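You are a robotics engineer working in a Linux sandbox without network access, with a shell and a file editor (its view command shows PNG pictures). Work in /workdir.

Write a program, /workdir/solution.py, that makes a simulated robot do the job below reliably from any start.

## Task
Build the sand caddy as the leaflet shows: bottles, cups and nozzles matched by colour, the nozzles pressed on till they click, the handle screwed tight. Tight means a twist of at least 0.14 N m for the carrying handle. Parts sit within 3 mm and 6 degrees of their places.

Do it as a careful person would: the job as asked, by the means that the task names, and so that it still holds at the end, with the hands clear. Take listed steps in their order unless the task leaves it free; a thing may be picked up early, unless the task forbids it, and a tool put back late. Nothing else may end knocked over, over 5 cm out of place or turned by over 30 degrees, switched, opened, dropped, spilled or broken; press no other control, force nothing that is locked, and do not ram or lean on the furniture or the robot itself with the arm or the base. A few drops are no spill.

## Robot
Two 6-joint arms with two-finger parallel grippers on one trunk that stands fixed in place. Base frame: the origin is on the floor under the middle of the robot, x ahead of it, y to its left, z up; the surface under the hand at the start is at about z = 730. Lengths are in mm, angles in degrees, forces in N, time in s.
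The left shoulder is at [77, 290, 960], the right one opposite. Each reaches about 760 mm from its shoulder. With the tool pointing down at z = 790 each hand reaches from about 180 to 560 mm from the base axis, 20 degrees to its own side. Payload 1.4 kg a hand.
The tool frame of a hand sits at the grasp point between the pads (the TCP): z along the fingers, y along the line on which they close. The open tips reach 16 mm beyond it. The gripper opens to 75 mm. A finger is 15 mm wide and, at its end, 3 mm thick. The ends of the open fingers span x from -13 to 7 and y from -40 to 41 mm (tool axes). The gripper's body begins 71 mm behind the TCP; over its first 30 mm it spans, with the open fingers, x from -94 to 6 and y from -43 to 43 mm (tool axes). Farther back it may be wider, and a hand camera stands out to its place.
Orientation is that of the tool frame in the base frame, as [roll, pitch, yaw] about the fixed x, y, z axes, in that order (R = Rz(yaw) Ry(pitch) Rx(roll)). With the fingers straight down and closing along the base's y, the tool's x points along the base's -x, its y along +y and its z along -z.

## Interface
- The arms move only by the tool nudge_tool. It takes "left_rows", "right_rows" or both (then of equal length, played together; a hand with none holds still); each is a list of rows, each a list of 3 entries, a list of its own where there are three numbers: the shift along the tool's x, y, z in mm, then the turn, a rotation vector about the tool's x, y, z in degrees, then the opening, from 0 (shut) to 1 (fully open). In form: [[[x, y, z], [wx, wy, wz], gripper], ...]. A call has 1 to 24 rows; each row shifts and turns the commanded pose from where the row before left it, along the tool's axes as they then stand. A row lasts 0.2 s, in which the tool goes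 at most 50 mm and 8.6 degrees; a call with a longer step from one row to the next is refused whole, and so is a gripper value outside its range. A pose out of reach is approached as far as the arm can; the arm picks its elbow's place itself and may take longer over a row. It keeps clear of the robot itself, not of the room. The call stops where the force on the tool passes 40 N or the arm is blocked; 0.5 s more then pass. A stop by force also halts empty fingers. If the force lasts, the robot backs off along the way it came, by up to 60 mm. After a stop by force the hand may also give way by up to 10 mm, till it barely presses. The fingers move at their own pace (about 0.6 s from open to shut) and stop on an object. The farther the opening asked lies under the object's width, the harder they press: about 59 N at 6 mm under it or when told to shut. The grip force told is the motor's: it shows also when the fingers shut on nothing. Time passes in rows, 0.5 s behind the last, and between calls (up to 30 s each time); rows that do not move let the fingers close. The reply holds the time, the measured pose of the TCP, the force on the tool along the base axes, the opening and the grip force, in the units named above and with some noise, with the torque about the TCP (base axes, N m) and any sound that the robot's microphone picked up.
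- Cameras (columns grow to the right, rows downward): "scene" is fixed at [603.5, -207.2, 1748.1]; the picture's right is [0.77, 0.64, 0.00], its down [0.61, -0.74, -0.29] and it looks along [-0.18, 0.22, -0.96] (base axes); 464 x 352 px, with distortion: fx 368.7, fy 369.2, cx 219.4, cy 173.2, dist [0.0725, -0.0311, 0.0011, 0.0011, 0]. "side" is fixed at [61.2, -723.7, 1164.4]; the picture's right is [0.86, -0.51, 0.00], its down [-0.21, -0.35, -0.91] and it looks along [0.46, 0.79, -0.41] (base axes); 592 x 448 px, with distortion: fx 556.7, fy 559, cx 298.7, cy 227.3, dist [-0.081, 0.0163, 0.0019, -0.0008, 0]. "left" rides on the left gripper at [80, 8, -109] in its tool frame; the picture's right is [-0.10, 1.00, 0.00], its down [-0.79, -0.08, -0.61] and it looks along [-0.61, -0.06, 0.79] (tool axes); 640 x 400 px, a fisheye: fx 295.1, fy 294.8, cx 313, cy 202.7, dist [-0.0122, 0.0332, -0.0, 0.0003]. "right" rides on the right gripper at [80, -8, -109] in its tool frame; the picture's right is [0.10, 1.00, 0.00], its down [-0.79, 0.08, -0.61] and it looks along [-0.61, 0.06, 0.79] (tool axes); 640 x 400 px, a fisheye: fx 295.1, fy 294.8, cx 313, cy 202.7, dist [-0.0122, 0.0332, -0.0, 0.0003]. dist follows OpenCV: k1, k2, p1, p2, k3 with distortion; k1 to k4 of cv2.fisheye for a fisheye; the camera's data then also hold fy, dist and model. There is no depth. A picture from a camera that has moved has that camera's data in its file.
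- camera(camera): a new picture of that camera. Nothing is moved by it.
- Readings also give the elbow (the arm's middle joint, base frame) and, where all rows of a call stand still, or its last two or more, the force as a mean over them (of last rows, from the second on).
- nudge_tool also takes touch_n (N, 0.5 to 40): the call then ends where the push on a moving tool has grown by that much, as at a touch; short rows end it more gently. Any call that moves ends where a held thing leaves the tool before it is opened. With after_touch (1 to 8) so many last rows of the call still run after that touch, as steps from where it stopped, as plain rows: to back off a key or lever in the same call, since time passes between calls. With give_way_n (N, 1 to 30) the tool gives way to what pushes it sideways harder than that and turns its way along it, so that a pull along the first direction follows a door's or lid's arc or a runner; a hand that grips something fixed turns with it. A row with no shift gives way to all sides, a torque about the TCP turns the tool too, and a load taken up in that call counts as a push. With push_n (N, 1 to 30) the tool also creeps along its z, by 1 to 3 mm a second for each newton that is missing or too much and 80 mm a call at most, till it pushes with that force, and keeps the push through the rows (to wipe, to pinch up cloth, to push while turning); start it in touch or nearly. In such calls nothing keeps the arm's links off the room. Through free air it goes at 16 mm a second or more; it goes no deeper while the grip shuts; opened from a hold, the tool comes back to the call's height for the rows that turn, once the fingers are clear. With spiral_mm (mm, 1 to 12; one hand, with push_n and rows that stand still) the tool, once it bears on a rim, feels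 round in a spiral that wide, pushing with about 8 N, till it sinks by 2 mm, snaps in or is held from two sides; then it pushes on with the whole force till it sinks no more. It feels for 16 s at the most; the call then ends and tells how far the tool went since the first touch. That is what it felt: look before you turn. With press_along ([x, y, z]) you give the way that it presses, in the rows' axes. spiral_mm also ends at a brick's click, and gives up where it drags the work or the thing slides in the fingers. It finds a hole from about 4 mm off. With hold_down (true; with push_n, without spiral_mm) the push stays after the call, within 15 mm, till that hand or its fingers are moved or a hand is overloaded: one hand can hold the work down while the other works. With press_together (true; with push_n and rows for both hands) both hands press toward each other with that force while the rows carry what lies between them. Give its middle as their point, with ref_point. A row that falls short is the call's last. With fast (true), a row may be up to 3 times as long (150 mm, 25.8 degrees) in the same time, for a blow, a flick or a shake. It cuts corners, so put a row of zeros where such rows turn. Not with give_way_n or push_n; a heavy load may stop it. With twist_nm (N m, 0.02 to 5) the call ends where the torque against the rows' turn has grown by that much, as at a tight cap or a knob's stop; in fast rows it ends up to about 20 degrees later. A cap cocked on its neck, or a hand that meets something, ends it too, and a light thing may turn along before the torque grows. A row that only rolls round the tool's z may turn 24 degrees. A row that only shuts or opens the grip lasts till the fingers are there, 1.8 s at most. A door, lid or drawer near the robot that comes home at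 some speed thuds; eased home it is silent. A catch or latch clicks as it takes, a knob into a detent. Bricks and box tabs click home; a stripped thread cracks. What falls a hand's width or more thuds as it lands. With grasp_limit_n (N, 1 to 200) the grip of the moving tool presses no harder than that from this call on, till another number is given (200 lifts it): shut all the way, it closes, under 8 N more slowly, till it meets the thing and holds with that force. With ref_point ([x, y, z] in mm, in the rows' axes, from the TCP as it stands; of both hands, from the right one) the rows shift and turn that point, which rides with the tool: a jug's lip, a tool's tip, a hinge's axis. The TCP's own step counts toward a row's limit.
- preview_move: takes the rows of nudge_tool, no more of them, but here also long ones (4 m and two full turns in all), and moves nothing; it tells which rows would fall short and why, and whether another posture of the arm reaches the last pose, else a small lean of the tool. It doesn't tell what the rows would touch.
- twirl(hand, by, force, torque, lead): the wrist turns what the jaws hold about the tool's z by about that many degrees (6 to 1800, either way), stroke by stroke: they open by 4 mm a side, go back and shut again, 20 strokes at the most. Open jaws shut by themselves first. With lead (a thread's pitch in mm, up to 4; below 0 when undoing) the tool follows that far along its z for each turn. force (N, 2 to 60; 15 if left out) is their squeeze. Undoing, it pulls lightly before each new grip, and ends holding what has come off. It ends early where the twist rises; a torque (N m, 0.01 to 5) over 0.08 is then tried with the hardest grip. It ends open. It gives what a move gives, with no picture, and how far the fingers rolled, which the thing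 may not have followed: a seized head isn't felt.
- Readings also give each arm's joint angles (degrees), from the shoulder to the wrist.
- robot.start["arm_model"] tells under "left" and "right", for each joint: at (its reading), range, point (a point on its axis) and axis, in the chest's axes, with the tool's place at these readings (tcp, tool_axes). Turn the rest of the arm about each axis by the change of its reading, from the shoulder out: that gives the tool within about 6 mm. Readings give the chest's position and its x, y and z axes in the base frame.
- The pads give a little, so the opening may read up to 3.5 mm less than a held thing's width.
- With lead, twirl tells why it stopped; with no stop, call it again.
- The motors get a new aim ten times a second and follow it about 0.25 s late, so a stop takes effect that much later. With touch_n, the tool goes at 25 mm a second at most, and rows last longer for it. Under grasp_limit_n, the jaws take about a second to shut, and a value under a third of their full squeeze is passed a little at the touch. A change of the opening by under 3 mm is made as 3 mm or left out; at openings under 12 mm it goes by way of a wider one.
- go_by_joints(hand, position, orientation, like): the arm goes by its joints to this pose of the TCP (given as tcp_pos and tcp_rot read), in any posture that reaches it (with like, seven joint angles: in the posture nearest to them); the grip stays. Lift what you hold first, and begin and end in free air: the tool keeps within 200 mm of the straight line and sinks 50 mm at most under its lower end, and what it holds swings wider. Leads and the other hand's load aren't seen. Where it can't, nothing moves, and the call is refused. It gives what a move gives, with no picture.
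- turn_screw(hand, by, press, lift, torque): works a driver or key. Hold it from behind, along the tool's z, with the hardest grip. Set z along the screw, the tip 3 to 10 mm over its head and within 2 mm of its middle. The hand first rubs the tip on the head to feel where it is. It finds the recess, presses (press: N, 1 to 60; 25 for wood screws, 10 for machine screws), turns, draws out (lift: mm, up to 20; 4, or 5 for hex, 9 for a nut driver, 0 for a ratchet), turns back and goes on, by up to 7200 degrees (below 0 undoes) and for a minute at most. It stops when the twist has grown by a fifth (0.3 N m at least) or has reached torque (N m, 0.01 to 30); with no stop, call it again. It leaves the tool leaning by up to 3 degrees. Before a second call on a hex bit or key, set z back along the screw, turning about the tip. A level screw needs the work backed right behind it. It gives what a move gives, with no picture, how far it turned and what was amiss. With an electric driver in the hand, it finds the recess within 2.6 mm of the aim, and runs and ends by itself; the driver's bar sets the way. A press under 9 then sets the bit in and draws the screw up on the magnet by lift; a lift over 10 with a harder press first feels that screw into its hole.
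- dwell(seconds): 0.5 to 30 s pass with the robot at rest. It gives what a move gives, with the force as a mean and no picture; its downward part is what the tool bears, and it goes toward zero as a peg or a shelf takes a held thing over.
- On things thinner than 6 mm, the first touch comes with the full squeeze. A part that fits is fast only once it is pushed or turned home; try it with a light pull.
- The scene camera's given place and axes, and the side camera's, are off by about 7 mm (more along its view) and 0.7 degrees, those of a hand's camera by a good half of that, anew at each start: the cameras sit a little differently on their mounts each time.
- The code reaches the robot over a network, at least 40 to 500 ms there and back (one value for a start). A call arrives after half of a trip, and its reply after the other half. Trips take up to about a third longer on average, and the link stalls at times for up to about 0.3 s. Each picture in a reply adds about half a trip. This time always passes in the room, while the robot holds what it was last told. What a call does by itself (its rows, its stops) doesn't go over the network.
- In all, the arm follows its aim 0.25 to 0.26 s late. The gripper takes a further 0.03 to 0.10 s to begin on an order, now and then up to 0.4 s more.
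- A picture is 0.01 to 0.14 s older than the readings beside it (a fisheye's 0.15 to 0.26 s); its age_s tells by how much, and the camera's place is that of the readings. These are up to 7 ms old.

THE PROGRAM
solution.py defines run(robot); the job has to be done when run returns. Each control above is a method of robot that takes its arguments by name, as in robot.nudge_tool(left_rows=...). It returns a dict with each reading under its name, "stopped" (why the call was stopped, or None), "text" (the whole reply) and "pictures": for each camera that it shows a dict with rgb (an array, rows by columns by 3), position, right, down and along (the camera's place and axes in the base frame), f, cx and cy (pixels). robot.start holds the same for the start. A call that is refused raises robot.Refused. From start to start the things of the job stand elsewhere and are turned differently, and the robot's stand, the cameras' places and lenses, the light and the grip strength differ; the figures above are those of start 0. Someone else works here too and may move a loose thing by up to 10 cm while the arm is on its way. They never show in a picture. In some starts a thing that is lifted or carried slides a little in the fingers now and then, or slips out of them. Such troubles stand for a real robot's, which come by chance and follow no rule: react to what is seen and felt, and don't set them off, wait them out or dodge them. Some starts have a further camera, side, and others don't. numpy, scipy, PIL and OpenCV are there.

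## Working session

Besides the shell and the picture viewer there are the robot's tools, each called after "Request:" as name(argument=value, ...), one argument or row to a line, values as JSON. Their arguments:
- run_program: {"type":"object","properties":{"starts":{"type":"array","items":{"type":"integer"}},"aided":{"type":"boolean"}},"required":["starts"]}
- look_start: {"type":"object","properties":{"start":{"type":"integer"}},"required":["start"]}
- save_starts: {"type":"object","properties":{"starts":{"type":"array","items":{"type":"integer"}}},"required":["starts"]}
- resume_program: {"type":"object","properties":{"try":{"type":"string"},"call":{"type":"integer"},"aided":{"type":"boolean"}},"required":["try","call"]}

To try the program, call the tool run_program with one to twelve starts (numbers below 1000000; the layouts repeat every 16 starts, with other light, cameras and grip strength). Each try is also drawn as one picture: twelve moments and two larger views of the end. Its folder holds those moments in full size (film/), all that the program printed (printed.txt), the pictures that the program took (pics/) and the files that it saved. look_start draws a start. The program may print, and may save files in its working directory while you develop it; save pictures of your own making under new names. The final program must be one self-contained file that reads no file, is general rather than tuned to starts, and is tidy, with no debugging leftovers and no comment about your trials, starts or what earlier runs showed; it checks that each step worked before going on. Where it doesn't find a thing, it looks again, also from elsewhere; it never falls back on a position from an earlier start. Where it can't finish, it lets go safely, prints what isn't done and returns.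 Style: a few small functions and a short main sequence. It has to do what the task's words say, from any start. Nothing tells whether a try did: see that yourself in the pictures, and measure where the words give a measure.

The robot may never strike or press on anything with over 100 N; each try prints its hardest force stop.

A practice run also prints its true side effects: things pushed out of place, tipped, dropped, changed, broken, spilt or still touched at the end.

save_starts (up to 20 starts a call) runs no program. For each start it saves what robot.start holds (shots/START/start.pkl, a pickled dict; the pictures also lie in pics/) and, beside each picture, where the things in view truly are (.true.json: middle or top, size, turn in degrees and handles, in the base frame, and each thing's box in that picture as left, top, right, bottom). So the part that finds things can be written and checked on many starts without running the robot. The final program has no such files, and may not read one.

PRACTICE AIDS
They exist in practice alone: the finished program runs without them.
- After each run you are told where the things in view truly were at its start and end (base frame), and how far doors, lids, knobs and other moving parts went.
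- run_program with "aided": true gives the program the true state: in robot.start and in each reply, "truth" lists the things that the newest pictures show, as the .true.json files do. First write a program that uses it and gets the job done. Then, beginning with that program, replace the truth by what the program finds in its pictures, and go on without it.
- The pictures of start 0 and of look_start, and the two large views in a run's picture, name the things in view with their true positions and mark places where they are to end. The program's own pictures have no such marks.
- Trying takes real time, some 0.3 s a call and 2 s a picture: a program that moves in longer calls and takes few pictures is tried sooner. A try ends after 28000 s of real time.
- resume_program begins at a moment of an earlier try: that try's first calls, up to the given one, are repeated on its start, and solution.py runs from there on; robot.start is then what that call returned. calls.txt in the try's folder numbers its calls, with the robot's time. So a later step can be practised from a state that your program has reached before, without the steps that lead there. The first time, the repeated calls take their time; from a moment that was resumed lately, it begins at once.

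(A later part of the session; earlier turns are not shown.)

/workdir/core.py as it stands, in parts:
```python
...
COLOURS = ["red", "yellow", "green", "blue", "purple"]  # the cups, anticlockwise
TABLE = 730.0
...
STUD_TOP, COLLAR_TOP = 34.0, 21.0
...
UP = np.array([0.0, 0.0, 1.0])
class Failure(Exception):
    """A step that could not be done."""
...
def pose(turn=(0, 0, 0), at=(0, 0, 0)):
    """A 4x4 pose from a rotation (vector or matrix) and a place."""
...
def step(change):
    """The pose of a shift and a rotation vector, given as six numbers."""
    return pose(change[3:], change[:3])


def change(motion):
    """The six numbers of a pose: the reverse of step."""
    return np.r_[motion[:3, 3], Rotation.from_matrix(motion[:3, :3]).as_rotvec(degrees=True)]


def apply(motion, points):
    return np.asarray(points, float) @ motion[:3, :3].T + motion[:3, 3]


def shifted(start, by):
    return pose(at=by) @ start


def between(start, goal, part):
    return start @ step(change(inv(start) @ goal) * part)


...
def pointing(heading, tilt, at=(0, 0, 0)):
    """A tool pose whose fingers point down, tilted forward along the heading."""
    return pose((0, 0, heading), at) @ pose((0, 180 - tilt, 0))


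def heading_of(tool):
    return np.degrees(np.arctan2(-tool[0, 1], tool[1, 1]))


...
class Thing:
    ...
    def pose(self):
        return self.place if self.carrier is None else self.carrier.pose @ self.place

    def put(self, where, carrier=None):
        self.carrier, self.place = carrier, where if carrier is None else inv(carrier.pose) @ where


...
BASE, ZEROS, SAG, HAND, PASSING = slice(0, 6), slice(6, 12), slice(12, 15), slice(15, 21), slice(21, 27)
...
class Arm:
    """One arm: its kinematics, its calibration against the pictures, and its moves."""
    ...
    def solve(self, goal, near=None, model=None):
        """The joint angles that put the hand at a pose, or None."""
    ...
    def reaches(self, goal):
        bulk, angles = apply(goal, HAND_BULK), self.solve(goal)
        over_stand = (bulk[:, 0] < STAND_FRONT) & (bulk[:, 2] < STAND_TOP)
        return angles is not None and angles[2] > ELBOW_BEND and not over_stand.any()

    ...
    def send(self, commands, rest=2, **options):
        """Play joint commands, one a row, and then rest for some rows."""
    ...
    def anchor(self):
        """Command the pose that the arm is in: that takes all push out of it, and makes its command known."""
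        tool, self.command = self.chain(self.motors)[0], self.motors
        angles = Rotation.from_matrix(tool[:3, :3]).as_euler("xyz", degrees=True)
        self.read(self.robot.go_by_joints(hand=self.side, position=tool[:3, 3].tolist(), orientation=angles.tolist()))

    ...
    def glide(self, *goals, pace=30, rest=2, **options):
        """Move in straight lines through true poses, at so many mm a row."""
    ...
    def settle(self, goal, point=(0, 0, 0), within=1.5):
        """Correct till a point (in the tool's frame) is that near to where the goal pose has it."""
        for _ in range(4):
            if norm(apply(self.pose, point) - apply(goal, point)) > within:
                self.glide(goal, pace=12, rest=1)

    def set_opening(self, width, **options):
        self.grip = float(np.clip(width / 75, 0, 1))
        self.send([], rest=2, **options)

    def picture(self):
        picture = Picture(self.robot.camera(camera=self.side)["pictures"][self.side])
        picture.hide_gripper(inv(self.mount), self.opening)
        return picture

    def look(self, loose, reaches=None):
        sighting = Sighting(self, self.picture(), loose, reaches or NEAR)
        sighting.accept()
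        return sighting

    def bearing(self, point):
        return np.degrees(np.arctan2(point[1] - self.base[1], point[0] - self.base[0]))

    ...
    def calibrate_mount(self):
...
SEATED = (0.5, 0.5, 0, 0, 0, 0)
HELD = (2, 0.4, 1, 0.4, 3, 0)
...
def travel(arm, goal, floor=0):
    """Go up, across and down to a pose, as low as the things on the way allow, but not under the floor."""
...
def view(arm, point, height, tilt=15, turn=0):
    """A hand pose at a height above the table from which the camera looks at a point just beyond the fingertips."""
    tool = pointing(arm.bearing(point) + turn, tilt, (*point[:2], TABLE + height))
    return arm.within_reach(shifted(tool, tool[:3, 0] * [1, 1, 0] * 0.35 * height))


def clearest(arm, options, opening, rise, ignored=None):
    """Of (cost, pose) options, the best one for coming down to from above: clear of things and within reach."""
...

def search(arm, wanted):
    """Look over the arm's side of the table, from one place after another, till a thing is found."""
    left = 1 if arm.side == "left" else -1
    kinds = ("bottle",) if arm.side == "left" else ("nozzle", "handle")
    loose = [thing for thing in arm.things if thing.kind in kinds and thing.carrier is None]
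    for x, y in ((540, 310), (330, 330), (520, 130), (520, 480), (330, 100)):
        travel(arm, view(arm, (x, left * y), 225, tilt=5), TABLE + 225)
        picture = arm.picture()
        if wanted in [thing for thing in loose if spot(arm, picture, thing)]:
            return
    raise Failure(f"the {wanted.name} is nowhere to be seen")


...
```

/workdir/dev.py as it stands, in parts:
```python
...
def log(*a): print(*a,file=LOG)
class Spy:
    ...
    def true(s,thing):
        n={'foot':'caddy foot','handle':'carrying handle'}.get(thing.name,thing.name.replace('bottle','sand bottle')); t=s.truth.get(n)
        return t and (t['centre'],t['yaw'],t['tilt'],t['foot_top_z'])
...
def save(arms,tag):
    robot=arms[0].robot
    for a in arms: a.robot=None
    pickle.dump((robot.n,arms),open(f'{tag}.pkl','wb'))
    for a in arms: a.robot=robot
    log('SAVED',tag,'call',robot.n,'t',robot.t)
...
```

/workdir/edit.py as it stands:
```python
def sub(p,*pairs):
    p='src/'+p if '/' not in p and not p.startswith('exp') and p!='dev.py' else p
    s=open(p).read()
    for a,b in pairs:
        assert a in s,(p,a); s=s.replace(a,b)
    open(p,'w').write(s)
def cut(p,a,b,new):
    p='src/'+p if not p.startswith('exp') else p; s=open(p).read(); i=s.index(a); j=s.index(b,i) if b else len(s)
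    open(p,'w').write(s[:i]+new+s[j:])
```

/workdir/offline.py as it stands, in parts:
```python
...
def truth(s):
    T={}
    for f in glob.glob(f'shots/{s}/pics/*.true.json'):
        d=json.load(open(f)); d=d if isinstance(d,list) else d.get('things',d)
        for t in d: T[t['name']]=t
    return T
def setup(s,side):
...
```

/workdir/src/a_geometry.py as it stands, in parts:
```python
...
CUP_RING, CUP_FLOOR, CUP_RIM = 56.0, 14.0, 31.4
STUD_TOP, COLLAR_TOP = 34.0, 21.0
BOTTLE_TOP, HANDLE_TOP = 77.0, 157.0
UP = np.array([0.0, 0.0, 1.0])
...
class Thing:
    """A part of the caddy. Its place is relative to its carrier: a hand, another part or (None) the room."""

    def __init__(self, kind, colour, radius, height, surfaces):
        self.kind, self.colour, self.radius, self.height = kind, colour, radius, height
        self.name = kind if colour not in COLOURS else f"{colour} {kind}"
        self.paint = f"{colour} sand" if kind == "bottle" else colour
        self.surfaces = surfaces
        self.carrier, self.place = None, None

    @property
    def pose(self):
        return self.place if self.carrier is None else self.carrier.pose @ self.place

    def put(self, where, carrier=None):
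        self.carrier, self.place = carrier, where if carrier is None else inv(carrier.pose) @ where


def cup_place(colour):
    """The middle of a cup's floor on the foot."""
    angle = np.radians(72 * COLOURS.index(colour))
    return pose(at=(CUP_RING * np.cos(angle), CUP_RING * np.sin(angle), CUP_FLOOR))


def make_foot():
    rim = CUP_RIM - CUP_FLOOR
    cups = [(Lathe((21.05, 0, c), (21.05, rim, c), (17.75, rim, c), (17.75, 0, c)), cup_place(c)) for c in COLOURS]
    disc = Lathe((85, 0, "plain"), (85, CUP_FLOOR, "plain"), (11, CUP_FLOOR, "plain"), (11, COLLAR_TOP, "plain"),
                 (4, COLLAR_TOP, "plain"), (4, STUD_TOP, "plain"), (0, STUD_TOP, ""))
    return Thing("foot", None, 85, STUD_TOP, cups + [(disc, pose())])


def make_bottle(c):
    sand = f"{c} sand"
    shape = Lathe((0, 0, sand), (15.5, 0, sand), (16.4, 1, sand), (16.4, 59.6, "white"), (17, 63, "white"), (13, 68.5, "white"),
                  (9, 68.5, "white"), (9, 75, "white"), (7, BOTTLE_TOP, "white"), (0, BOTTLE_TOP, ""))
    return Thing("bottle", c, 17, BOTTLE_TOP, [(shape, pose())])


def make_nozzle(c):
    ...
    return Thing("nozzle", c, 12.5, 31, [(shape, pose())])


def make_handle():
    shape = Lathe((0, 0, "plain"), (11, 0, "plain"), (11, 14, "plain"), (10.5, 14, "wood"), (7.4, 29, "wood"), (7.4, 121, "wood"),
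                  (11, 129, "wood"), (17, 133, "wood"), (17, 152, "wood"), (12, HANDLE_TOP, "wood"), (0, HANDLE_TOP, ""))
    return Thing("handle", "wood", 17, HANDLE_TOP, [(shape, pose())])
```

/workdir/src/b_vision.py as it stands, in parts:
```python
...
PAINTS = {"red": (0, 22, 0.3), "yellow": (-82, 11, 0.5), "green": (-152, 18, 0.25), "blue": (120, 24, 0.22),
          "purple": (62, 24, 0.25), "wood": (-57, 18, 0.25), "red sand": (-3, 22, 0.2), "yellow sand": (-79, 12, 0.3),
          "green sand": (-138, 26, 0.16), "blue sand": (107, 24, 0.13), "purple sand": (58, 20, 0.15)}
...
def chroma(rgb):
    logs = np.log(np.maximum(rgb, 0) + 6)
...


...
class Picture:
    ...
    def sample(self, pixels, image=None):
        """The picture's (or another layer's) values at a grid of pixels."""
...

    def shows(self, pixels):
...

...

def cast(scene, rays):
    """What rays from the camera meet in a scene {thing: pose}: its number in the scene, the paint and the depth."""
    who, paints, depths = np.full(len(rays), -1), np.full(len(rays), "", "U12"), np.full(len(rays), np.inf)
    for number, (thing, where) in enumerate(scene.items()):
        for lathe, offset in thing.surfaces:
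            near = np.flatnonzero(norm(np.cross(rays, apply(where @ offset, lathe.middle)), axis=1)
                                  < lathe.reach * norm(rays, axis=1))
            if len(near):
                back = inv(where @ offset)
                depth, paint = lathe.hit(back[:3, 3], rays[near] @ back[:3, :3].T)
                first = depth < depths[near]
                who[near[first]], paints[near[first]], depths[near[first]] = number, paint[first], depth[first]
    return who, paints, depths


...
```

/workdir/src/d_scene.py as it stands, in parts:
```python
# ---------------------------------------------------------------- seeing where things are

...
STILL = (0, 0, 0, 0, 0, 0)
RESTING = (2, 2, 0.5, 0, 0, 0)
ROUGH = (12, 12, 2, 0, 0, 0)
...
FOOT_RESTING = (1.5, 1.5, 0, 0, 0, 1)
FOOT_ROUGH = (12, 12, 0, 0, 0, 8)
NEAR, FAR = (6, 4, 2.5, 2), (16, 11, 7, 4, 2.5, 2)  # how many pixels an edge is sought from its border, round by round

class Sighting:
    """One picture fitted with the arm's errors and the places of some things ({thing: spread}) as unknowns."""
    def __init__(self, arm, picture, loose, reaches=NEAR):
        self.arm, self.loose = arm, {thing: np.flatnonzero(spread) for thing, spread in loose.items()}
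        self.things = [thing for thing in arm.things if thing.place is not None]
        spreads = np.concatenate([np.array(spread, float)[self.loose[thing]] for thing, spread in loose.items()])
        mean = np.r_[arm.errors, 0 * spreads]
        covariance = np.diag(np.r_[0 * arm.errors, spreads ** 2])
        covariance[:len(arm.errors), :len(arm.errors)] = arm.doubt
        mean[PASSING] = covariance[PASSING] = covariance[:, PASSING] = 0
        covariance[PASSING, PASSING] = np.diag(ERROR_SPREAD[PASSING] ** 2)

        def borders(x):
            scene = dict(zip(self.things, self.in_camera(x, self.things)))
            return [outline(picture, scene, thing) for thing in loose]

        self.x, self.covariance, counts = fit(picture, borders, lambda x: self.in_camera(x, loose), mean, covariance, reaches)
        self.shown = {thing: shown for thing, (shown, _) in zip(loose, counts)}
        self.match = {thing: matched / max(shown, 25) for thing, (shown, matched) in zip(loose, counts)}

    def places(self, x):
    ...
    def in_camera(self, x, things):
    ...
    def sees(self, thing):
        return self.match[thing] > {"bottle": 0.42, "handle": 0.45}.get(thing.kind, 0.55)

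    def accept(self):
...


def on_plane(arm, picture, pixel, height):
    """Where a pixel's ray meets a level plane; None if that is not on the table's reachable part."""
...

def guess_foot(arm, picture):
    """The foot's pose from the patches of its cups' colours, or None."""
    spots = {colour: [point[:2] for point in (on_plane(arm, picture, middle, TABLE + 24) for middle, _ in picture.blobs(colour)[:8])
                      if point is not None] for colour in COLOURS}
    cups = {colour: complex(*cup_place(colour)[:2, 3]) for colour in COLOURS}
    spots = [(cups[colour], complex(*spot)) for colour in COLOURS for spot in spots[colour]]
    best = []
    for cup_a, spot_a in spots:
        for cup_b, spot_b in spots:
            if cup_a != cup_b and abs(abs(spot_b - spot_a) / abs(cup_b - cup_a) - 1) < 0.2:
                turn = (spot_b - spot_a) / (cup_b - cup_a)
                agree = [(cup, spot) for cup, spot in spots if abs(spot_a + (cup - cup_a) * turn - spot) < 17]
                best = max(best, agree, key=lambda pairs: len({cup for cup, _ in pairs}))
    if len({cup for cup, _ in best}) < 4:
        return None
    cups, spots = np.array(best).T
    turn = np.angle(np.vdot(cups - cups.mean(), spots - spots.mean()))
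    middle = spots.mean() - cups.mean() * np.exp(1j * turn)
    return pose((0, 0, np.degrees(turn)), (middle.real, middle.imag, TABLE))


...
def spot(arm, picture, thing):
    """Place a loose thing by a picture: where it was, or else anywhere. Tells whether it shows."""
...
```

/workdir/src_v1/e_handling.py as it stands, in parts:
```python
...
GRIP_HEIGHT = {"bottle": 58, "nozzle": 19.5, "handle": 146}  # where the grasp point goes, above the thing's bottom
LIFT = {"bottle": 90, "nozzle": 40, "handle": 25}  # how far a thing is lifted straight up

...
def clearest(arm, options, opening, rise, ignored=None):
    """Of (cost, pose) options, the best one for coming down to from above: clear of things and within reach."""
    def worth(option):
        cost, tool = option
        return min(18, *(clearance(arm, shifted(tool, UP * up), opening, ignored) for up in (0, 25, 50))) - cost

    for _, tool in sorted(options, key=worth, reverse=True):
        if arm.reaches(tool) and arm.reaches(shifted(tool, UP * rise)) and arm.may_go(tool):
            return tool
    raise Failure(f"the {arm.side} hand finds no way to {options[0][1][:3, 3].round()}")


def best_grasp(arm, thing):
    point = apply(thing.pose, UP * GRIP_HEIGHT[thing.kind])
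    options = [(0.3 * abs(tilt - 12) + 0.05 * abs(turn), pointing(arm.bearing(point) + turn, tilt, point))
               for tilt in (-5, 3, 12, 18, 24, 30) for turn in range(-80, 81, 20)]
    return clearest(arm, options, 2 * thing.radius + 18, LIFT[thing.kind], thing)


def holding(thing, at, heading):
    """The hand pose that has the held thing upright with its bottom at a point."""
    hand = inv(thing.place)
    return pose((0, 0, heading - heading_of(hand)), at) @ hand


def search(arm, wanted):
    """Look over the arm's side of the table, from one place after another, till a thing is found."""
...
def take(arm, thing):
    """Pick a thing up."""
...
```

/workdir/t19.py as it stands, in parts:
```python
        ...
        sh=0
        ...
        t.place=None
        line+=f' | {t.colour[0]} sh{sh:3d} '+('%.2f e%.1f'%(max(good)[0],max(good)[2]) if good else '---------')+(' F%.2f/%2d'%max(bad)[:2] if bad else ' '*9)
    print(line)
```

```bash
cd /workdir && python3 - <<'E'
from edit import *
sub('b_vision.py',
('''def cast(scene, rays):''','''def sand_colour(picture, bottle):
    """The colour of the sand in a bottle at a pose, allowing for the ground that its wall mirrors; None if hidden."""
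    eye, tints = inv(bottle)[:3, 3], []
    for radius, heights, arc in ((16.4, (53, 55, 57), 0.8), (32, (0,), 1.8)):
        angles = np.arctan2(eye[1], eye[0]) + np.linspace(-arc, arc, 11)
        pixels = picture.pixels(apply(bottle, [(radius * np.cos(a), radius * np.sin(a), z) for a in angles for z in heights]))
        if picture.shows(pixels).mean() < 0.4:
            return None
        tints.append(complex(*chroma(np.median(picture.sample(pixels[None])[0, picture.shows(pixels)], axis=0))))
    return max(COLOURS, key=lambda c: ((tints[0] - 0.4 * tints[1]) * np.exp(-1j * np.radians(PAINTS[f"{c} sand"][0]))).real)


def cast(scene, rays):'''))
sub('d_scene.py',
('''        self.match = {thing: matched / max(shown, 25) for thing, (shown, matched) in zip(loose, counts)}
''','''        self.match = {thing: matched / max(shown, 55) for thing, (shown, matched) in zip(loose, counts)}
        for thing, where in zip(loose, self.in_camera(self.x, loose)):
            if thing.kind == "bottle" and thing.carrier is None and sand_colour(picture, where) != thing.colour:
                self.match[thing] = 0
'''))
E
python3 build.py; python3 t19.py; cat > t22.py <<'E'
from offline import *
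for s in range(16):
    A,p,foot,B,N,H,tp=setup(s,'right'); line=f'{s:2d}'
    for t in N+[H]:
        good=[];bad=[]
        for g in (shaft_edges if t is H else colour_patches)(A,p,t):
            if norm((foot.pose-g)[:2,3])<85: continue
            t.put(g); S=Sighting(A,p,{t:ROUGH},FAR); w=S.places(S.x)[t]; e=norm((w-tp[t])[:2,3]) if t in tp else 99
            (good if e<11 else bad).append((round(S.match[t],2),S.shown[t],round(e,1)))
        sh=0
        if t in tp: t.put(tp[t]); sh=Sighting(A,p,{t:RESTING}).shown[t]
        t.place=None
        line+=f' | {t.colour[0]} sh{sh:3d} '+('%.2f e%.1f'%(max(good)[0],max(good)[2]) if good else '---------')+(' F%.2f/%2d'%max(bad)[:2] if bad else ' '*9)
    print(line)
E
python3 t22.py
```

```text
 0 | r sh 37 0.00 e1.2          | y sh 69 0.76 e2.2          | g sh  0 --------- F0.14/77 | b sh 82 0.82 e3.0          | p sh 32 0.00 e0.4 F0.25/37
 1 | r sh  0 ---------          | y sh 77 0.79 e3.7 F0.74/77 | g sh  0 ---------          | b sh 45 0.73 e4.2          | p sh 31 --------- F0.00/38
 2 | r sh 30 0.00 e1.1 F0.22/81 | y sh 77 0.73 e2.5 F0.00/77 | g sh 78 0.79 e3.1 F0.00/81 | b sh 79 0.75 e2.3          | p sh 78 0.65 e2.0 F0.24/78
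 3 | r sh  0 ---------          | y sh 77 ---------          | g sh 52 0.60 e2.0 F0.00/79 | b sh 82 0.88 e1.1 F0.09/77 | p sh 78 0.74 e2.3 F0.28/78
 4 | r sh  0 ---------          | y sh 79 ---------          | g sh 81 --------- F0.10/77 | b sh 80 ---------          | p sh 79 0.67 e1.5 F0.00/77
 5 | r sh 45 0.73 e1.9 F0.00/58 | y sh 77 0.81 e5.1 F0.07/54 | g sh 26 --------- F0.10/79 | b sh 76 0.83 e2.6          | p sh 80 0.59 e2.3 F0.25/81
 6 | r sh 10 --------- F0.00/17 | y sh 81 ---------          | g sh 81 0.86 e1.9 F0.11/76 | b sh 77 0.74 e2.8 F0.26/80 | p sh 81 0.67 e1.0 F0.21/81
 7 | r sh 48 0.75 e2.3 F0.00/41 | y sh 77 0.79 e5.3 F0.00/34 | g sh  0 --------- F0.11/79 | b sh 84 0.79 e5.5          | p sh 39 0.42 e2.4 F0.33/43
 8 | r sh 54 0.87 e1.2 F0.00/79 | y sh 78 0.73 e2.8          | g sh 41 0.56 e2.1 F0.31/44 | b sh 78 0.73 e2.8          | p sh 71 0.52 e1.4 F0.28/71
 9 | r sh 82 0.84 e0.1 F0.00/43 | y sh 77 0.82 e1.3 F0.00/37 | g sh 13 --------- F0.00/79 | b sh 82 0.71 e2.0          | p sh 59 0.78 e0.7 F0.28/67
10 | r sh 47 0.80 e0.4 F0.00/31 | y sh 79 0.80 e2.5 F0.00/29 | g sh 10 --------- F0.09/77 | b sh 53 0.69 e2.9          | p sh 69 0.67 e2.0 F0.28/78
11 | r sh  0 ---------          | y sh 78 0.77 e7.5          | g sh 44 0.64 e6.2          | b sh 71 --------- F0.62/72 | p sh 24 --------- F0.00/72
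12 | r sh  0 --------- F0.33/58 | y sh 77 0.84 e0.9 F0.25/37 | g sh 79 0.84 e1.0 F0.18/79 | b sh 82 0.76 e0.3 F0.00/33 | p sh 82 0.72 e1.5 F0.27/85
13 | r sh 50 0.87 e1.0 F0.00/30 | y sh 79 0.80 e2.1          | g sh  0 --------- F0.00/79 | b sh 78 0.73 e4.6          | p sh 41 0.51 e1.2 F0.31/44
14 | r sh  0 --------- F0.00/30 | y sh 71 --------- F0.00/80 | g sh 11 --------- F0.15/79 | b sh 80 0.78 e3.8          | p sh 59 0.69 e2.0 F0.31/70
15 | r sh 23 --------- F0.20/45 | y sh 77 0.82 e2.9          | g sh 79 0.84 e2.1 F0.00/81 | b sh 82 0.88 e2.2 F0.09/79 | p sh 85 0.66 e2.3 F0.26/82
 0 | r sh 31 0.56 e0.5          | y sh 33 0.60 e0.9          | g sh 31 0.56 e0.3          | b sh 31 0.56 e0.9 F0.13/33 | p sh 31 0.56 e0.7          | w sh  0 --------- F0.46/83Traceback (most recent call last):
    m, n = a.shape[-2:]
    ^^^^
ValueError: not enough values to unpack (expected 2, got 0)

During handling of the above exception, another exception occurred:

Traceback (most recent call last):
  File "/workdir/t22.py", line 3, in <module>
    A,p,foot,B,N,H,tp=setup(s,'right'); line=f'{s:2d}'
                      ~~~~~^^^^^^^^^^^
  File "/workdir/offline.py", line 16, in setup
    g=guess_foot(A,p); A.errors[BASE]=change(pose(at=-A.base)@foot.pose@inv(g)@pose(at=A.base))
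                                                                        ~~~^^^
numpy.linalg.LinAlgError: 0-dimensional array given. Array must be at least two-dimensional
```

```bash
cd /workdir && cat > t23.py <<'E'
from offline import *
def gap(c,t):
    a=np.radians(t['yaw']); R=np.array([[np.cos(a),np.sin(a)],[-np.sin(a),np.cos(a)]]); l=np.abs(R@(np.array(c)-t['centre'][:2]))-np.array(t['size'][:2])/2
    return norm(np.maximum(l,0))+min(l.max(),0)-85
print([ (k,v['size'],v['foot_top_z']) for k,v in truth(0).items()])
for s in range(16):
    T=truth(s); f=np.array(T['caddy foot']['centre'][:2]); trays=[v for k,v in T.items() if 'tray' in k]; line=f'{s:2d} {f} '+' '.join(f"{t['centre'][:2]}{t['yaw']}" for t in trays)
    h=T['carrying handle']['centre']; line+=f' handle D {norm(np.array(h[:2])-[60,-300]):.0f} maxD noz {max(norm(np.array(T[c+" nozzle"]["centre"][:2])-[60,-300]) for c in COLOURS):.0f} bot {max(norm(np.array(T[c+" sand bottle"]["centre"][:2])-[60,300]) for c in COLOURS if c+" sand bottle" in T):.0f}'
    for x,c in((315,70),(305,40),(300,25),(290,0)):
        g=np.array([x,np.clip(f[1],-c,c)]); m=np.array([x+20,f[1]]); line+=' | %4.0f'%min(gap(p,t) for t in trays for p in np.r_[np.linspace(f,m,20),np.linspace(m,g,20)])
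    print(line)
E
python3 t23.py
```

```text
[('caddy foot', [170.0, 170.0, 34.0], [730.0, 764.0]), ('red sand bottle', [34.0, 34.0, 77.0], [734.0, 811.0]), ('yellow sand bottle', [34.0, 34.0, 77.0], [734.0, 811.0]), ('green sand bottle', [34.0, 34.0, 77.0], [734.0, 811.0]), ('blue sand bottle', [34.0, 34.0, 77.0], [730.0, 807.0]), ('purple sand bottle', [34.0, 34.0, 77.0], [734.0, 811.0]), ('red nozzle', [25.0, 25.0, 31.0], [734.0, 765.0]), ('yellow nozzle', [25.0, 25.0, 31.0], [734.0, 765.0]), ('green nozzle', [25.0, 25.0, 31.0], [734.0, 765.0]), ('blue nozzle', [25.0, 25.0, 31.0], [734.0, 765.0]), ('purple nozzle', [25.0, 25.0, 31.0], [734.0, 765.0]), ('carrying handle', [34.0, 34.0, 157.0], [734.0, 891.0]), ('nozzle tray', [280.0, 180.0, 16.0], [730.0, 746.0]), ('bottle tray', [280.0, 180.0, 14.0], [730.0, 744.0])]
 0 [512.  38.] [492.0, -254.0]-94.0 [513.0, 321.0]-90.0 handle D 467 maxD noz 494 bot 506 |   58 |   58 |   58 |   58
 1 [526. -56.] [513.0, -319.0]-90.0 [516.0, 258.0]-87.0 handle D 505 maxD noz 496 bot 519 |   38 |   38 |   38 |   38
 2 [474. 110.] [461.0, -148.0]-91.0 [457.0, 416.0]-89.0 handle D 444 maxD noz 502 bot 483 |   11 |   -2 |   -5 |   -2
 3 [491.  37.] [516.0, 329.0]-89.0 [504.0, -231.0]-92.0 handle D 482 maxD noz 509 bot 509 |   40 |   40 |   40 |   40
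 4 [492. 107.] [514.0, -177.0]-91.0 [506.0, 406.0]-92.0 handle D 494 maxD noz 538 bot 529 |   57 |   57 |   55 |   56
 5 [443. -34.] [466.0, 261.0]-89.0 [465.0, -328.0]-93.0 handle D 456 maxD noz 452 bot 466 |   64 |   64 |   64 |   64
 6 [461.  25.] [443.0, -245.0]-97.0 [463.0, 321.0]-90.0 handle D 413 maxD noz 454 bot 458 |   35 |   35 |   35 |   35
 7 [453. -96.] [463.0, 221.0]-90.0 [446.0, -375.0]-94.0 handle D 452 maxD noz 432 bot 476 |   48 |   48 |   44 |   31
 8 [464.  32.] [447.0, -254.0]-89.0 [452.0, 322.0]-94.0 handle D 432 maxD noz 445 bot 453 |   61 |   61 |   61 |   47
 9 [448. -19.] [450.0, -306.0]-94.0 [465.0, 258.0]-94.0 handle D 435 maxD noz 441 bot 460 |   53 |   53 |   53 |   53
10 [482.  63.] [460.0, -279.0]-94.0 [463.0, 311.0]-91.0 handle D 440 maxD noz 456 bot 457 |   23 |   23 |   23 |   23
11 [492.  79.] [501.0, 361.0]-86.0 [514.0, -204.0]-87.0 handle D 499 maxD noz 522 bot 501 |   51 |   51 |   51 |   51
12 [465.  28.] [455.0, -281.0]-92.0 [465.0, 329.0]-91.0 handle D 438 maxD noz 449 bot 463 |   76 |   76 |   76 |   74
13 [446. -69.] [461.0, 210.0]-90.0 [447.0, -372.0]-88.0 handle D 459 maxD noz 432 bot 478 |   54 |   43 |   34 |   22
14 [449. -41.] [449.0, -327.0]-88.0 [464.0, 252.0]-90.0 handle D 447 maxD noz 429 bot 466 |   61 |   61 |   61 |   55
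15 [458.  30.] [442.0, -257.0]-98.0 [463.0, 321.0]-90.0 handle D 412 maxD noz 450 bot 458 |   51 |   51 |   51 |   49
```

```bash
cd /workdir && python3 - <<'E'
from edit import *
sub('d_scene.py',
('matched / max(shown, 55) for','matched / max(shown, SEEN[thing.kind][0]) for'),
('''        return self.match[thing] > {"bottle": 0.42, "handle": 0.45}.get(thing.kind, 0.55)''','''        return self.match[thing] > SEEN[thing.kind][1]'''),
('''NEAR, FAR = ''','''# what counts as seen: the least number of border points, and the share of them that has to lie on edges
SEEN = {"foot": (100, 0.55), "bottle": (55, 0.42), "nozzle": (25, 0.6), "handle": (70, 0.55)}
NEAR, FAR = '''),
('def guess_foot(arm, picture):\n    """The foot\'s pose from the patches of its cups\' colours, or None."""','def guess_foot(arm, picture, height):\n    """The foot\'s pose from the ring of coloured patches at a height above the table, or None."""'),
('on_plane(arm, picture, middle, TABLE + 24)','on_plane(arm, picture, middle, TABLE + height)'))
sub('e_handling.py',
('''def search(arm, wanted):
    """Look over the arm's side of the table, from one place after another, till a thing is found."""''','''def search(arm, *wanted):
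    """Look over the arm's side of the table, from one place after another, till some things are found."""'''),
('''        if wanted in [thing for thing in loose if spot(arm, picture, thing)]:
            return
    raise Failure(f"the {wanted.name} is nowhere to be seen")''','''        found = [thing for thing in loose if spot(arm, picture, thing)]
        wanted = [thing for thing in wanted if thing not in found]
        if not wanted:
            return
    raise Failure(f"the {wanted[0].name} is nowhere to be seen")'''))
sub('./offline.py',('guess_foot(A,p)','guess_foot(A,p,24)'))
open('src/f_task.py','w').write('''

# ---------------------------------------------------------------- the job

WORK_X = 305  # where both arms reach all of the foot


def park(arm):
    travel(arm, pointing(0, 10, (300, 1.1 * arm.base[1], TABLE + 240)), TABLE + 240)


def find_foot(arm, foot):
    """Place the foot, looking from one place after another."""
    known = [] if foot.place is None else [foot.place[:2, 3]]
    for point in (*known, (470, 0), (330, 0), (470, 140), (470, -140)):
        travel(arm, view(arm, point, 230, 10), TABLE + 230)
        picture, before = arm.picture(), foot.place
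        for guess in (guess_foot(arm, picture, 24), guess_foot(arm, picture, 50), guess_foot(arm, picture, 92), before):
            if guess is not None:
                foot.put(guess)
                sighting = Sighting(arm, picture, {foot: FOOT_ROUGH}, FAR)
                if sighting.sees(foot):
                    sighting.accept()
                    return
        foot.place = before
    raise Failure("the foot is nowhere to be seen")


def calibrate(arm, foot):
    """Learn the arm's errors from views of the foot, which also gives both arms one frame."""
    known = foot.place
    find_foot(arm, foot)
    if known is not None and norm((foot.place - known)[:3, 3]) < 60 and abs(change(known @ inv(foot.place))[5]) < 10:
        arm.errors[BASE] = change(pose(at=-arm.base) @ known @ inv(foot.place) @ pose(at=arm.base) @ step(arm.errors[BASE]))
        foot.put(known)
    for height, tilt, turn in ((130, 15, 35), (90, 30, 0), (130, 15, -35), (200, 5, 0)):
        travel(arm, view(arm, foot.place[:3, 3], height, tilt, turn))
        if not arm.look({foot: STILL}, FAR).sees(foot):
            find_foot(arm, foot)


def draw_near(arm, foot):
    """Slide the foot, by the collar of its stud, to where both arms can work on it."""
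    goal = np.array([WORK_X, 0.55 * foot.place[1, 3], TABLE])
    for _ in range(4):
        middle = foot.place[:3, 3].copy()
        if norm(middle - goal) < 25:
            return
        grasps = [pointing(arm.bearing(middle), tilt, middle + UP * (COLLAR_TOP - 2)) @ pose(at=(0, 0, -12)) for tilt in range(15, 45, 5)]
        grasp = clearest(arm, list(enumerate(grasps)), 36, 30, foot)
        arm.grip = 36 / 75
        travel(arm, shifted(grasp, UP * 30))
        if arm.look({foot: FOOT_RESTING}).sees(foot):
            grasp = shifted(grasp, foot.place[:3, 3] - middle)
            arm.glide(grasp, pace=12)
            arm.settle(grasp)
            arm.set_opening(0)
            foot.put(foot.pose, arm)
            grasp, middle = arm.pose, foot.pose[:3, 3]
            for _ in range(10):
                way = (goal - foot.pose[:3, 3]) * [1, 1, 0]
                if norm(way) < 8 or arm.opening < 15:
                    break
                ahead = shifted(grasp, (foot.pose[:3, 3] - middle) * [1, 1, 0] + way * min(1, 60 / norm(way)))
                lead = arm.command - arm.links
                arm.send([arm.solve(between(arm.pose, ahead, part)) + lead for part in (0.25, 0.5, 0.75, 1)], rest=1)
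            arm.anchor()
            foot.put(pose((0, 0, heading_of(foot.pose) + 180), (*foot.pose[:2, 3], TABLE)))
            arm.set_opening(36)
            arm.glide(shifted(arm.pose, UP * 60))
        find_foot(arm, foot)
    raise Failure("the foot could not be drawn near")


def set_up(left, right, foot):
    for arm in (right, left):
        arm.anchor()
        arm.calibrate_mount()
        park(arm)
    find_foot(left, foot)
    near, far = sorted((left, right), key=lambda arm: norm(arm.base - foot.place[:3, 3]))
    park(left)
    calibrate(near, foot)
    draw_near(near, foot)
    park(near)
    calibrate(far, foot)
    park(far)
''')
E
python3 build.py; python3 -c "
from core import *
print(heading_of(pose((0,0,30))), heading_of(pointing(30,10)))"
```

```text
29.999999999999996 29.999999999999996
```

```bash
cd /workdir && python3 - <<'E'
from edit import *
sub('f_task.py',('heading_of(foot.pose) + 180)','heading_of(foot.pose))'))
sub('a_geometry.py',
('''        self.carrier, self.place = None, None
''','''        self.carrier, self.place = None, None
        self.base, self.home, self.entry = None, None, None  # what it goes on, its place there, how deep it goes on
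'''),
('''    def put(self, where, carrier=None):''','''    @property
    def seat(self):
        return (self.base.pose @ self.home)[:3, 3]

    def put(self, where, carrier=None):'''),
('''    return Thing("handle", "wood", 17, HANDLE_TOP, [(shape, pose())])
''','''    return Thing("handle", "wood", 17, HANDLE_TOP, [(shape, pose())])


def make_parts():
    """The foot, and the parts that go on it in the leaflet's order."""
    foot, handle = make_foot(), make_handle()
    bottles, nozzles = [make_bottle(c) for c in COLOURS[::-1]], [make_nozzle(c) for c in COLOURS[::-1]]
    for bottle, nozzle in zip(bottles, nozzles):
        bottle.base, bottle.home, bottle.entry = foot, cup_place(bottle.colour), CUP_RIM - CUP_FLOOR
        nozzle.base, nozzle.home, nozzle.entry = bottle, pose(at=UP * SHOULDER), BOTTLE_TOP - SHOULDER
    handle.base, handle.home, handle.entry = foot, pose(at=UP * COLLAR_TOP), STUD_TOP - COLLAR_TOP
    return foot, bottles, nozzles, handle
'''),
('BOTTLE_TOP, HANDLE_TOP = 77.0, 157.0','SHOULDER, BOTTLE_TOP, HANDLE_TOP = 68.5, 77.0, 157.0'),
('''(13, 68.5, "white"),
                  (9, 68.5, "white")''','''(13, SHOULDER, "white"),
                  (9, SHOULDER, "white")'''))
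cut('e_handling.py','def best_grasp','def holding','''def best_grasp(arm, thing):
    """The best grasp of a standing thing among those with which it can also be put on its seat."""
    def can_place(tilt):
        over = thing.seat + UP * GRIP_HEIGHT[thing.kind]
        tools = (pointing(arm.bearing(over) + turn, tilt, over) for turn in (0, 40, -40, 80, -80))
        return any(arm.reaches(tool) and arm.reaches(shifted(tool, UP * LIFT[thing.kind][1])) for tool in tools)

    point = apply(thing.pose, UP * GRIP_HEIGHT[thing.kind])
    options = [(0.3 * abs(tilt - 12) + 0.05 * abs(turn), pointing(arm.bearing(point) + turn, tilt, point))
               for tilt in filter(can_place, (-5, 3, 12, 18, 24, 30)) for turn in range(-80, 81, 20)]
    return clearest(arm, options, 2 * thing.radius + 18, LIFT[thing.kind][0], thing)


''')
sub('e_handling.py',
('''LIFT = {"bottle": 90, "nozzle": 40, "handle": 25}  # how far a thing is lifted straight up''','''LIFT = {"bottle": (90, 85), "nozzle": (40, 45), "handle": (25, 105)}  # the room needed above where it stood and its seat'''),
('''    raise Failure(f"the {arm.side} hand finds no way to {options[0][1][:3, 3].round()}")''','''    raise Failure(f"the {arm.side} hand finds no pose that it can reach")'''))
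open('src/f_task.py','a').write('''

def offer(arm, thing, foot):
    """Carry the held thing to just above its seat and see both there. Returns the hand's heading."""
    for _ in range(4):
        seat = thing.seat
        options = [(0.05 * abs(turn), holding(thing, seat, arm.bearing(seat) + turn)) for turn in range(-100, 101, 20)]
        heading = heading_of(clearest(arm, options, 2 * thing.radius + 18, LIFT[thing.kind][1], thing.base))
        travel(arm, holding(thing, seat + UP * (thing.entry + 12), heading))
        sighting = arm.look({thing: HELD, foot: FOOT_RESTING})
        if sighting.sees(thing) and sighting.sees(foot):
            return heading
    raise Failure(f"the {thing.name} could not be brought to its place")


def enter(arm, thing, foot, heading, depth):
    """Lower the held thing onto its seat's rim till it slips in by a depth."""
    for _ in range(6):
        arm.glide(holding(thing, thing.seat + UP * (thing.entry + 4), heading), pace=4, rest=1)
        arm.settle(holding(thing, thing.seat + UP * (thing.entry + 3), heading), thing.place[:3, 3], 1.2)
        arm.glide(holding(thing, thing.seat + UP * (thing.entry - depth - 3), heading), pace=3)
        if thing.pose[2, 3] < thing.seat[2] + thing.entry - depth:
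            return
        arm.look({thing: HELD, foot: FOOT_RESTING})
    raise Failure(f"the {thing.name} doesn't go in")


def let_go(arm, thing):
    arm.set_opening(2 * thing.radius + 18)
    thing.carrier, thing.place = thing.base, thing.home
    arm.glide(shifted(arm.pose, UP * (thing.height - GRIP_HEIGHT[thing.kind] + 36)))


def seat_bottle(arm, bottle, foot):
    take(arm, bottle)
    heading = offer(arm, bottle, foot)
    enter(arm, bottle, foot, heading, 3)
    arm.glide(holding(bottle, bottle.seat - UP * 2, heading), pace=5)
    let_go(arm, bottle)
    arm.look({bottle: SEATED, foot: FOOT_RESTING})
''')
E
python3 build.py; cat > exp4.py <<'E'
from dev import *
def run(robot):
    robot=Spy(robot); foot,bottles,nozzles,handle=make_parts(); things=[foot,*bottles,*nozzles,handle]
    L=Arm(robot,'left',things); R=Arm(robot,'right',things)
    set_up(L,R,foot); log('foot',foot.pose[:3,3],robot.true(foot)); log(L.errors); log(R.errors)
    search(L,*bottles); save([L,R],'ready')
    for b in bottles:
        seat_bottle(L,b,foot); log('PLACED',b.name,change(inv(b.home)@b.place),robot.true(b),robot.true(foot))
    park(L); search(R,*nozzles,handle); save([L,R],'bottles')
E
sed -i 's/exp3/exp4/' solution.py
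```

```text
(no output)
```

Request:
run_program(
  starts=[0],
  aided=true,
)

```text
start 0: the program ran to its end; ended at 207 s after 157 calls; force stops 0; side effects: none; picture: runs/011_start0/film.png
truly, at the start (base frame, mm): caddy foot middle [512.0, 38.0, 747.0], turned 28.0 degrees; red sand bottle middle [553.0, 227.0, 772.0], turned -140.0 degrees; yellow sand bottle middle [553.0, 415.0, 772.0], turned -65.0 degrees; green sand bottle middle [555.0, 321.0, 772.0], turned -90.0 degrees; blue sand bottle middle [295.0, 350.0, 768.0], turned 129.0 degrees; purple sand bottle middle [469.0, 275.0, 772.0], turned -65.0 degrees; red nozzle middle [532.0, -252.0, 749.0], turned -94.0 degrees; yellow nozzle middle [440.0, -332.0, 749.0], turned -94.0 degrees; green nozzle middle [454.0, -163.0, 749.0], turned -94.0 degrees; blue nozzle middle [448.0, -247.0, 749.0], turned -94.0 degrees; purple nozzle middle [536.0, -167.0, 749.0], turned -94.0 degrees; carrying handle middle [525.0, -347.0, 812.0], turned -94.0 degrees; nozzle tray middle [492.0, -254.0, 738.0], turned -94.0 degrees; bottle tray middle [513.0, 321.0, 737.0], turned -90.0 degrees
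truly, at the end (base frame, mm): caddy foot middle [322.0, 26.0, 747.0], turned 26.0 degrees; red sand bottle middle [347.0, -23.0, 782.0], turned -140.0 degrees; yellow sand bottle middle [377.0, 34.0, 782.0], turned -118.0 degrees; green sand bottle middle [330.0, 81.0, 782.0], turned -172.0 degrees; blue sand bottle middle [272.0, 53.0, 782.0], turned 49.0 degrees; purple sand bottle middle [282.0, -12.0, 782.0], turned -116.0 degrees; red nozzle middle [532.0, -252.0, 749.0], turned -94.0 degrees; yellow nozzle middle [440.0, -332.0, 749.0], turned -94.0 degrees; green nozzle middle [454.0, -163.0, 749.0], turned -94.0 degrees; blue nozzle middle [448.0, -247.0, 749.0], turned -94.0 degrees; purple nozzle middle [536.0, -167.0, 749.0], turned -94.0 degrees; carrying handle middle [525.0, -347.0, 812.0], turned -94.0 degrees; nozzle tray middle [492.0, -254.0, 738.0], turned -94.0 degrees; bottle tray middle [513.0, 321.0, 737.0], turned -90.0 degrees; batik mat middle [731.0, -292.0, 754.0], its own corners [[811.0, -251.0, 731.0], [729.0, -390.0, 733.0], [788.0, -340.0, 754.0], [672.0, -224.0, 731.0]], 22% lying open
```

```bash
cd /workdir && grep -v "   glide" runs/011_start0/dev.txt | cut -c1-200; ls runs/011_start0 runs/011_start0/obs | head -30
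```

```text
   fit 1 call 6 foot:0.95/405 moved [-6.26 -3.46 -0.66] pass [-0.01  0.   -0.  ] 0.1s
   fit 2 call 9 foot:0.94/424 moved [ 0.08  0.03 -0.02] pass [0. 0. 0.] 0.1s
   fit 3 call 11 foot:0.96/571 moved [] pass [ 0.02 -0.01  0.06] 0.1s
   fit 4 call 13 foot:0.94/644 moved [] pass [0.1  0.33 0.03] 0.1s
   fit 5 call 15 foot:0.94/573 moved [] pass [-0.05  0.23  0.07] 0.1s
   fit 6 call 17 foot:0.95/459 moved [] pass [0.18 0.27 0.06] 0.1s
   !! 18 preview_move None ['every row is in reach']
   fit 7 call 20 foot:0.94/663 moved [-0.55  0.21  0.01] pass [-0.07 -0.05 -0.17] 0.1s
   !! 28 nudge_tool None ["left hand out of reach, approached as far as the arm can: row 4 (row 4: the arm would meet the robot's body; short by 5.0 mm and 0.0 degrees)"]
   !! 33 nudge_tool None ["left hand out of reach, approached as far as the arm can: row 1 (row 1: the arm would meet the robot's body; short by 3.0 mm and 1.0 degrees)"]
   fit 8 call 40 foot:0.97/422 moved [-1.71  0.02 -0.12] pass [ 0.02 -0.    0.12] 0.1s
   fit 9 call 43 foot:0.99/412 moved [ 5.98 -4.49  1.97] pass [-0.01  0.01  0.  ] 0.1s
   fit 10 call 45 foot:0.97/556 moved [] pass [ 0.01 -0.01  0.04] 0.1s
   fit 11 call 47 foot:0.94/624 moved [] pass [0.06 0.11 0.09] 0.1s
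   fit 12 call 49 foot:0.97/554 moved [] pass [ 0.05  0.17 -0.14] 0.1s
   fit 13 call 51 foot:0.97/442 moved [] pass [0.02 0.01 0.03] 0.1s
foot [322.16  16.73 730.  ] ([322.0, 26.0, 747.0], 26.0, 0, [730.0, 764.0])
[15.39 -2.1  -0.69  0.28 -0.33 -0.98  0.    0.1   0.49  1.57 -0.33  0.77 -0.01 -0.01  0.11  0.61  0.25 -0.18 -0.08  0.13 -0.05  0.02 -0.    0.12 -0.    0.01  0.  ]
[-1.12 -3.5  -0.59 -0.1   0.06 -0.53  0.    0.17 -0.16  2.18  3.63  1.98  0.   -0.07  0.17  0.41 -0.02 -0.07 -0.18 -0.11  0.04  0.02  0.01  0.03 -0.   -0.02 -0.01]
   fit 14 call 54 purple bottle:0.57/91 moved [15.18 -8.49  0.67] pass [0.02 0.02 0.02] 0.1s
   fit 15 call 54 green bottle:0.23/88 moved [ 2.69  1.84 -0.05] pass [ 0. -0. -0.] 0.1s
   fit 16 call 54 green bottle:0.68/87 moved [-2.4   0.04  0.13] pass [-0.   -0.    0.01] 0.1s
   fit 17 call 54 yellow bottle:0.76/85 moved [17.72  8.33  0.39] pass [ 0.02 -0.01  0.01] 0.1s
   fit 18 call 54 yellow bottle:0.76/85 moved [-3.65 -2.84  0.17] pass [-0.    0.    0.01] 0.1s
   fit 19 call 54 yellow bottle:0.00/78 moved [-3.1  -6.82  0.02] pass [-0.    0.01  0.  ] 0.1s
   fit 20 call 54 red bottle:0.76/85 moved [17.26 -9.4  -0.02] pass [ 0.02  0.02 -0.  ] 0.1s
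   fit 21 call 54 red bottle:0.17/77 moved [8.65 5.39 0.07] pass [ 0.01 -0.01  0.  ] 0.1s
   fit 22 call 54 red bottle:0.76/85 moved [-3.37  2.54 -0.29] pass [-0.   -0.   -0.01] 0.1s
   fit 23 call 54 red bottle:0.00/38 moved [ 4.29  8.07 -0.  ] pass [ 0.   -0.01 -0.  ] 0.1s
   fit 24 call 56 purple bottle:0.00/0 moved [0. 0. 0.] pass [0. 0. 0.] 0.0s
   fit 25 call 56 purple bottle:0.00/88 moved [16.9  -4.51 -0.96] pass [ 0.01  0.01 -0.04] 0.1s
   fit 26 call 56 purple bottle:0.00/88 moved [ 9.9  12.38 -1.06] pass [ 0.01 -0.02 -0.04] 0.1s
   fit 27 call 56 blue bottle:0.62/88 moved [10.83  3.1  -1.1 ] pass [ 0.01 -0.   -0.04] 0.1s
   fit 28 call 56 green bottle:0.82/77 moved [-0.6  -1.   -0.11] pass [-0.03  0.06 -0.06] 0.1s
   fit 29 call 56 yellow bottle:0.55/38 moved [-0.05 -0.29 -0.01] pass [-0.    0.02 -0.01] 0.1s
   fit 30 call 56 red bottle:0.00/0 moved [0. 0. 0.] pass [0. 0. 0.] 0.0s
SAVED ready call 56 t 81.1
   !! 57 preview_move None ['every row is in reach']
   fit 31 call 59 purple bottle:0.58/145 moved [-0.22  0.16 -0.11] pass [-0.02 -0.01 -0.07] 0.1s
   !! 62 preview_move None ['every row is in reach']
   fit 32 call 64 purple bottle:0.63/122 foot:0.92/584 moved [-0.97  0.33  0.36  0.28 -0.68  0.33  0.97  0.19] pass [ 0.09 -0.1   0.26] 0.1s
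   fit 33 call 74 purple bottle:0.25/110 foot:0.86/496 moved [-0.24  0.92  0.31 -0.7   0.  ] pass [0.04 0.08 0.16] 0.1s
PLACED purple bottle [0. 0. 0. 0. 0. 0.] ([282.0, -12.0, 782.0], -116.0, 0, [744.0, 821.0]) ([322.0, 26.0, 747.0], 26.0, 0, [730.0, 764.0])
   !! 75 preview_move None ['every row is in reach']
   fit 34 call 77 blue bottle:0.65/147 moved [ 1.48  0.97 -0.16] pass [ 0.04 -0.04 -0.11] 0.1s
   !! 82 preview_move None ['every row is in reach']
   fit 35 call 84 blue bottle:0.45/108 foot:0.93/379 moved [ 0.02  0.2  -0.43  0.18 -0.45 -0.58 -0.57 -0.08] pass [-0.02  0.07  0.1 ] 0.1s
   fit 36 call 93 blue bottle:0.32/111 foot:0.84/422 moved [-0.13  0.02  0.24 -0.58 -0.11] pass [0.06 0.06 0.2 ] 0.1s
PLACED blue bottle [0. 0. 0. 0. 0. 0.] ([272.0, 53.0, 782.0], 49.0, 0, [744.0, 821.0]) ([322.0, 26.0, 747.0], 26.0, 0, [730.0, 764.0])
   !! 94 preview_move None ['every row is in reach']
   fit 37 call 96 green bottle:0.59/143 moved [0.23 1.55 0.26] pass [ 0.05 -0.1   0.16] 0.1s
   !! 99 preview_move None ['every row is in reach']
   fit 38 call 101 green bottle:0.44/124 foot:0.84/256 moved [-1.58  0.13  0.78 -0.13 -0.68 -0.51  0.91 -0.  ] pass [-0.02 -0.08  0.15] 0.1s
   fit 39 call 105 green bottle:0.51/124 foot:0.82/268 moved [-0.17  0.07  0.15  0.03 -0.01 -0.31 -0.07 -0.01] pass [-0.11  0.02 -0.45] 0.1s
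   fit 40 call 115 green bottle:0.40/111 foot:0.82/383 moved [-0.67 -0.3   0.45 -0.33 -0.12] pass [0.08 0.02 0.23] 0.1s
PLACED green bottle [0. 0. 0. 0. 0. 0.] ([330.0, 81.0, 782.0], -172.0, 0, [744.0, 821.0]) ([322.0, 26.0, 747.0], 26.0, 0, [730.0, 764.0])
   !! 116 preview_move None ['every row is in reach']
   fit 41 call 118 yellow bottle:0.59/143 moved [0.15 1.58 0.19] pass [ 0.04 -0.09  0.11] 0.1s
   !! 121 preview_move None ['every row is in reach']
   fit 42 call 123 yellow bottle:0.54/125 foot:0.80/354 moved [-1.81 -0.04  0.58 -0.13 -0.32 -0.66  2.31  0.06] pass [-0.04 -0.27 -0.32] 0.1s
   fit 43 call 127 yellow bottle:0.52/123 foot:0.83/368 moved [ 0.12  0.12  0.16  0.07 -0.39  0.18 -1.29 -0.05] pass [-0.14  0.15 -0.53] 0.1s
   fit 44 call 137 yellow bottle:0.42/112 foot:0.72/316 moved [-0.21 -0.44  0.57  0.49  0.33] pass [ 0.08 -0.02  0.17] 0.1s
PLACED yellow bottle [0. 0. 0. 0. 0. 0.] ([377.0, 34.0, 782.0], -118.0, 0, [744.0, 821.0]) ([322.0, 26.0, 747.0], 26.0, 0, [730.0, 764.0])
   !! 138 preview_move None ['every row is in reach']
   fit 45 call 140 red bottle:0.71/147 moved [ 1.83 -1.65  0.51] pass [0.15 0.08 0.3 ] 0.1s
   !! 145 preview_move None ['every row is in reach']
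   fit 46 call 147 red bottle:0.53/131 foot:0.70/292 moved [ 0.4  -0.18  0.24  0.4  -2.11 -0.26 -0.   -0.02] pass [-0.07 -0.02 -0.28] 0.1s
   fit 47 call 154 red bottle:0.35/110 foot:0.56/259 moved [-0.28  0.42  0.24 -0.73 -0.13] pass [-0.02  0.07  0.09] 0.1s
PLACED red bottle [0. 0. 0. 0. 0. 0.] ([347.0, -23.0, 782.0], -140.0, 0, [744.0, 821.0]) ([322.0, 26.0, 747.0], 26.0, 0, [730.0, 764.0])
   fit 48 call 157 purple nozzle:1.00/37 moved [0.45 0.44 0.3 ] pass [ 0.   -0.    0.01] 0.0s
   fit 49 call 157 blue nozzle:0.48/33 moved [-3.08 -1.98 -0.22] pass [-0.    0.   -0.01] 0.0s
   fit 50 call 157 blue nozzle:1.00/34 moved [0.14 0.23 0.52] pass [ 0.   -0.    0.02] 0.0s
   fit 51 call 157 blue nozzle:0.33/33 moved [ 2.05 -1.51 -0.05] pass [ 0.  0. -0.] 0.0s
   fit 52 call 157 green nozzle:1.00/33 moved [0.16 0.58 0.52] pass [ 0.   -0.    0.02] 0.0s
   fit 53 call 157 yellow nozzle:1.00/36 moved [ 0.76 -0.3  -0.11] pass [ 0.  0. -0.] 0.0s
   fit 54 call 157 red nozzle:1.00/34 moved [ 1.42  0.4  -0.08] pass [ 0. -0. -0.] 0.0s
   fit 55 call 157 handle:0.89/98 moved [ 5.37 -0.64 -1.11] pass [ 0.    0.   -0.04] 0.0s
   fit 56 call 157 handle:0.22/104 moved [-2.34 -5.24 -0.21] pass [-0.    0.01 -0.01] 0.1s
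SAVED bottles call 157 t 207.0
runs/011_start0:
bottles.pkl
calls.txt
dev.txt
film
film.png
fit
obs
pics
printed.txt
ready.pkl
solution.py

runs/011_start0/obs:
006.pkl
009.pkl
011.pkl
013.pkl
015.pkl
017.pkl
020.pkl
040.pkl
043.pkl
045.pkl
047.pkl
049.pkl
051.pkl
054.pkl
056.pkl
059.pkl
```

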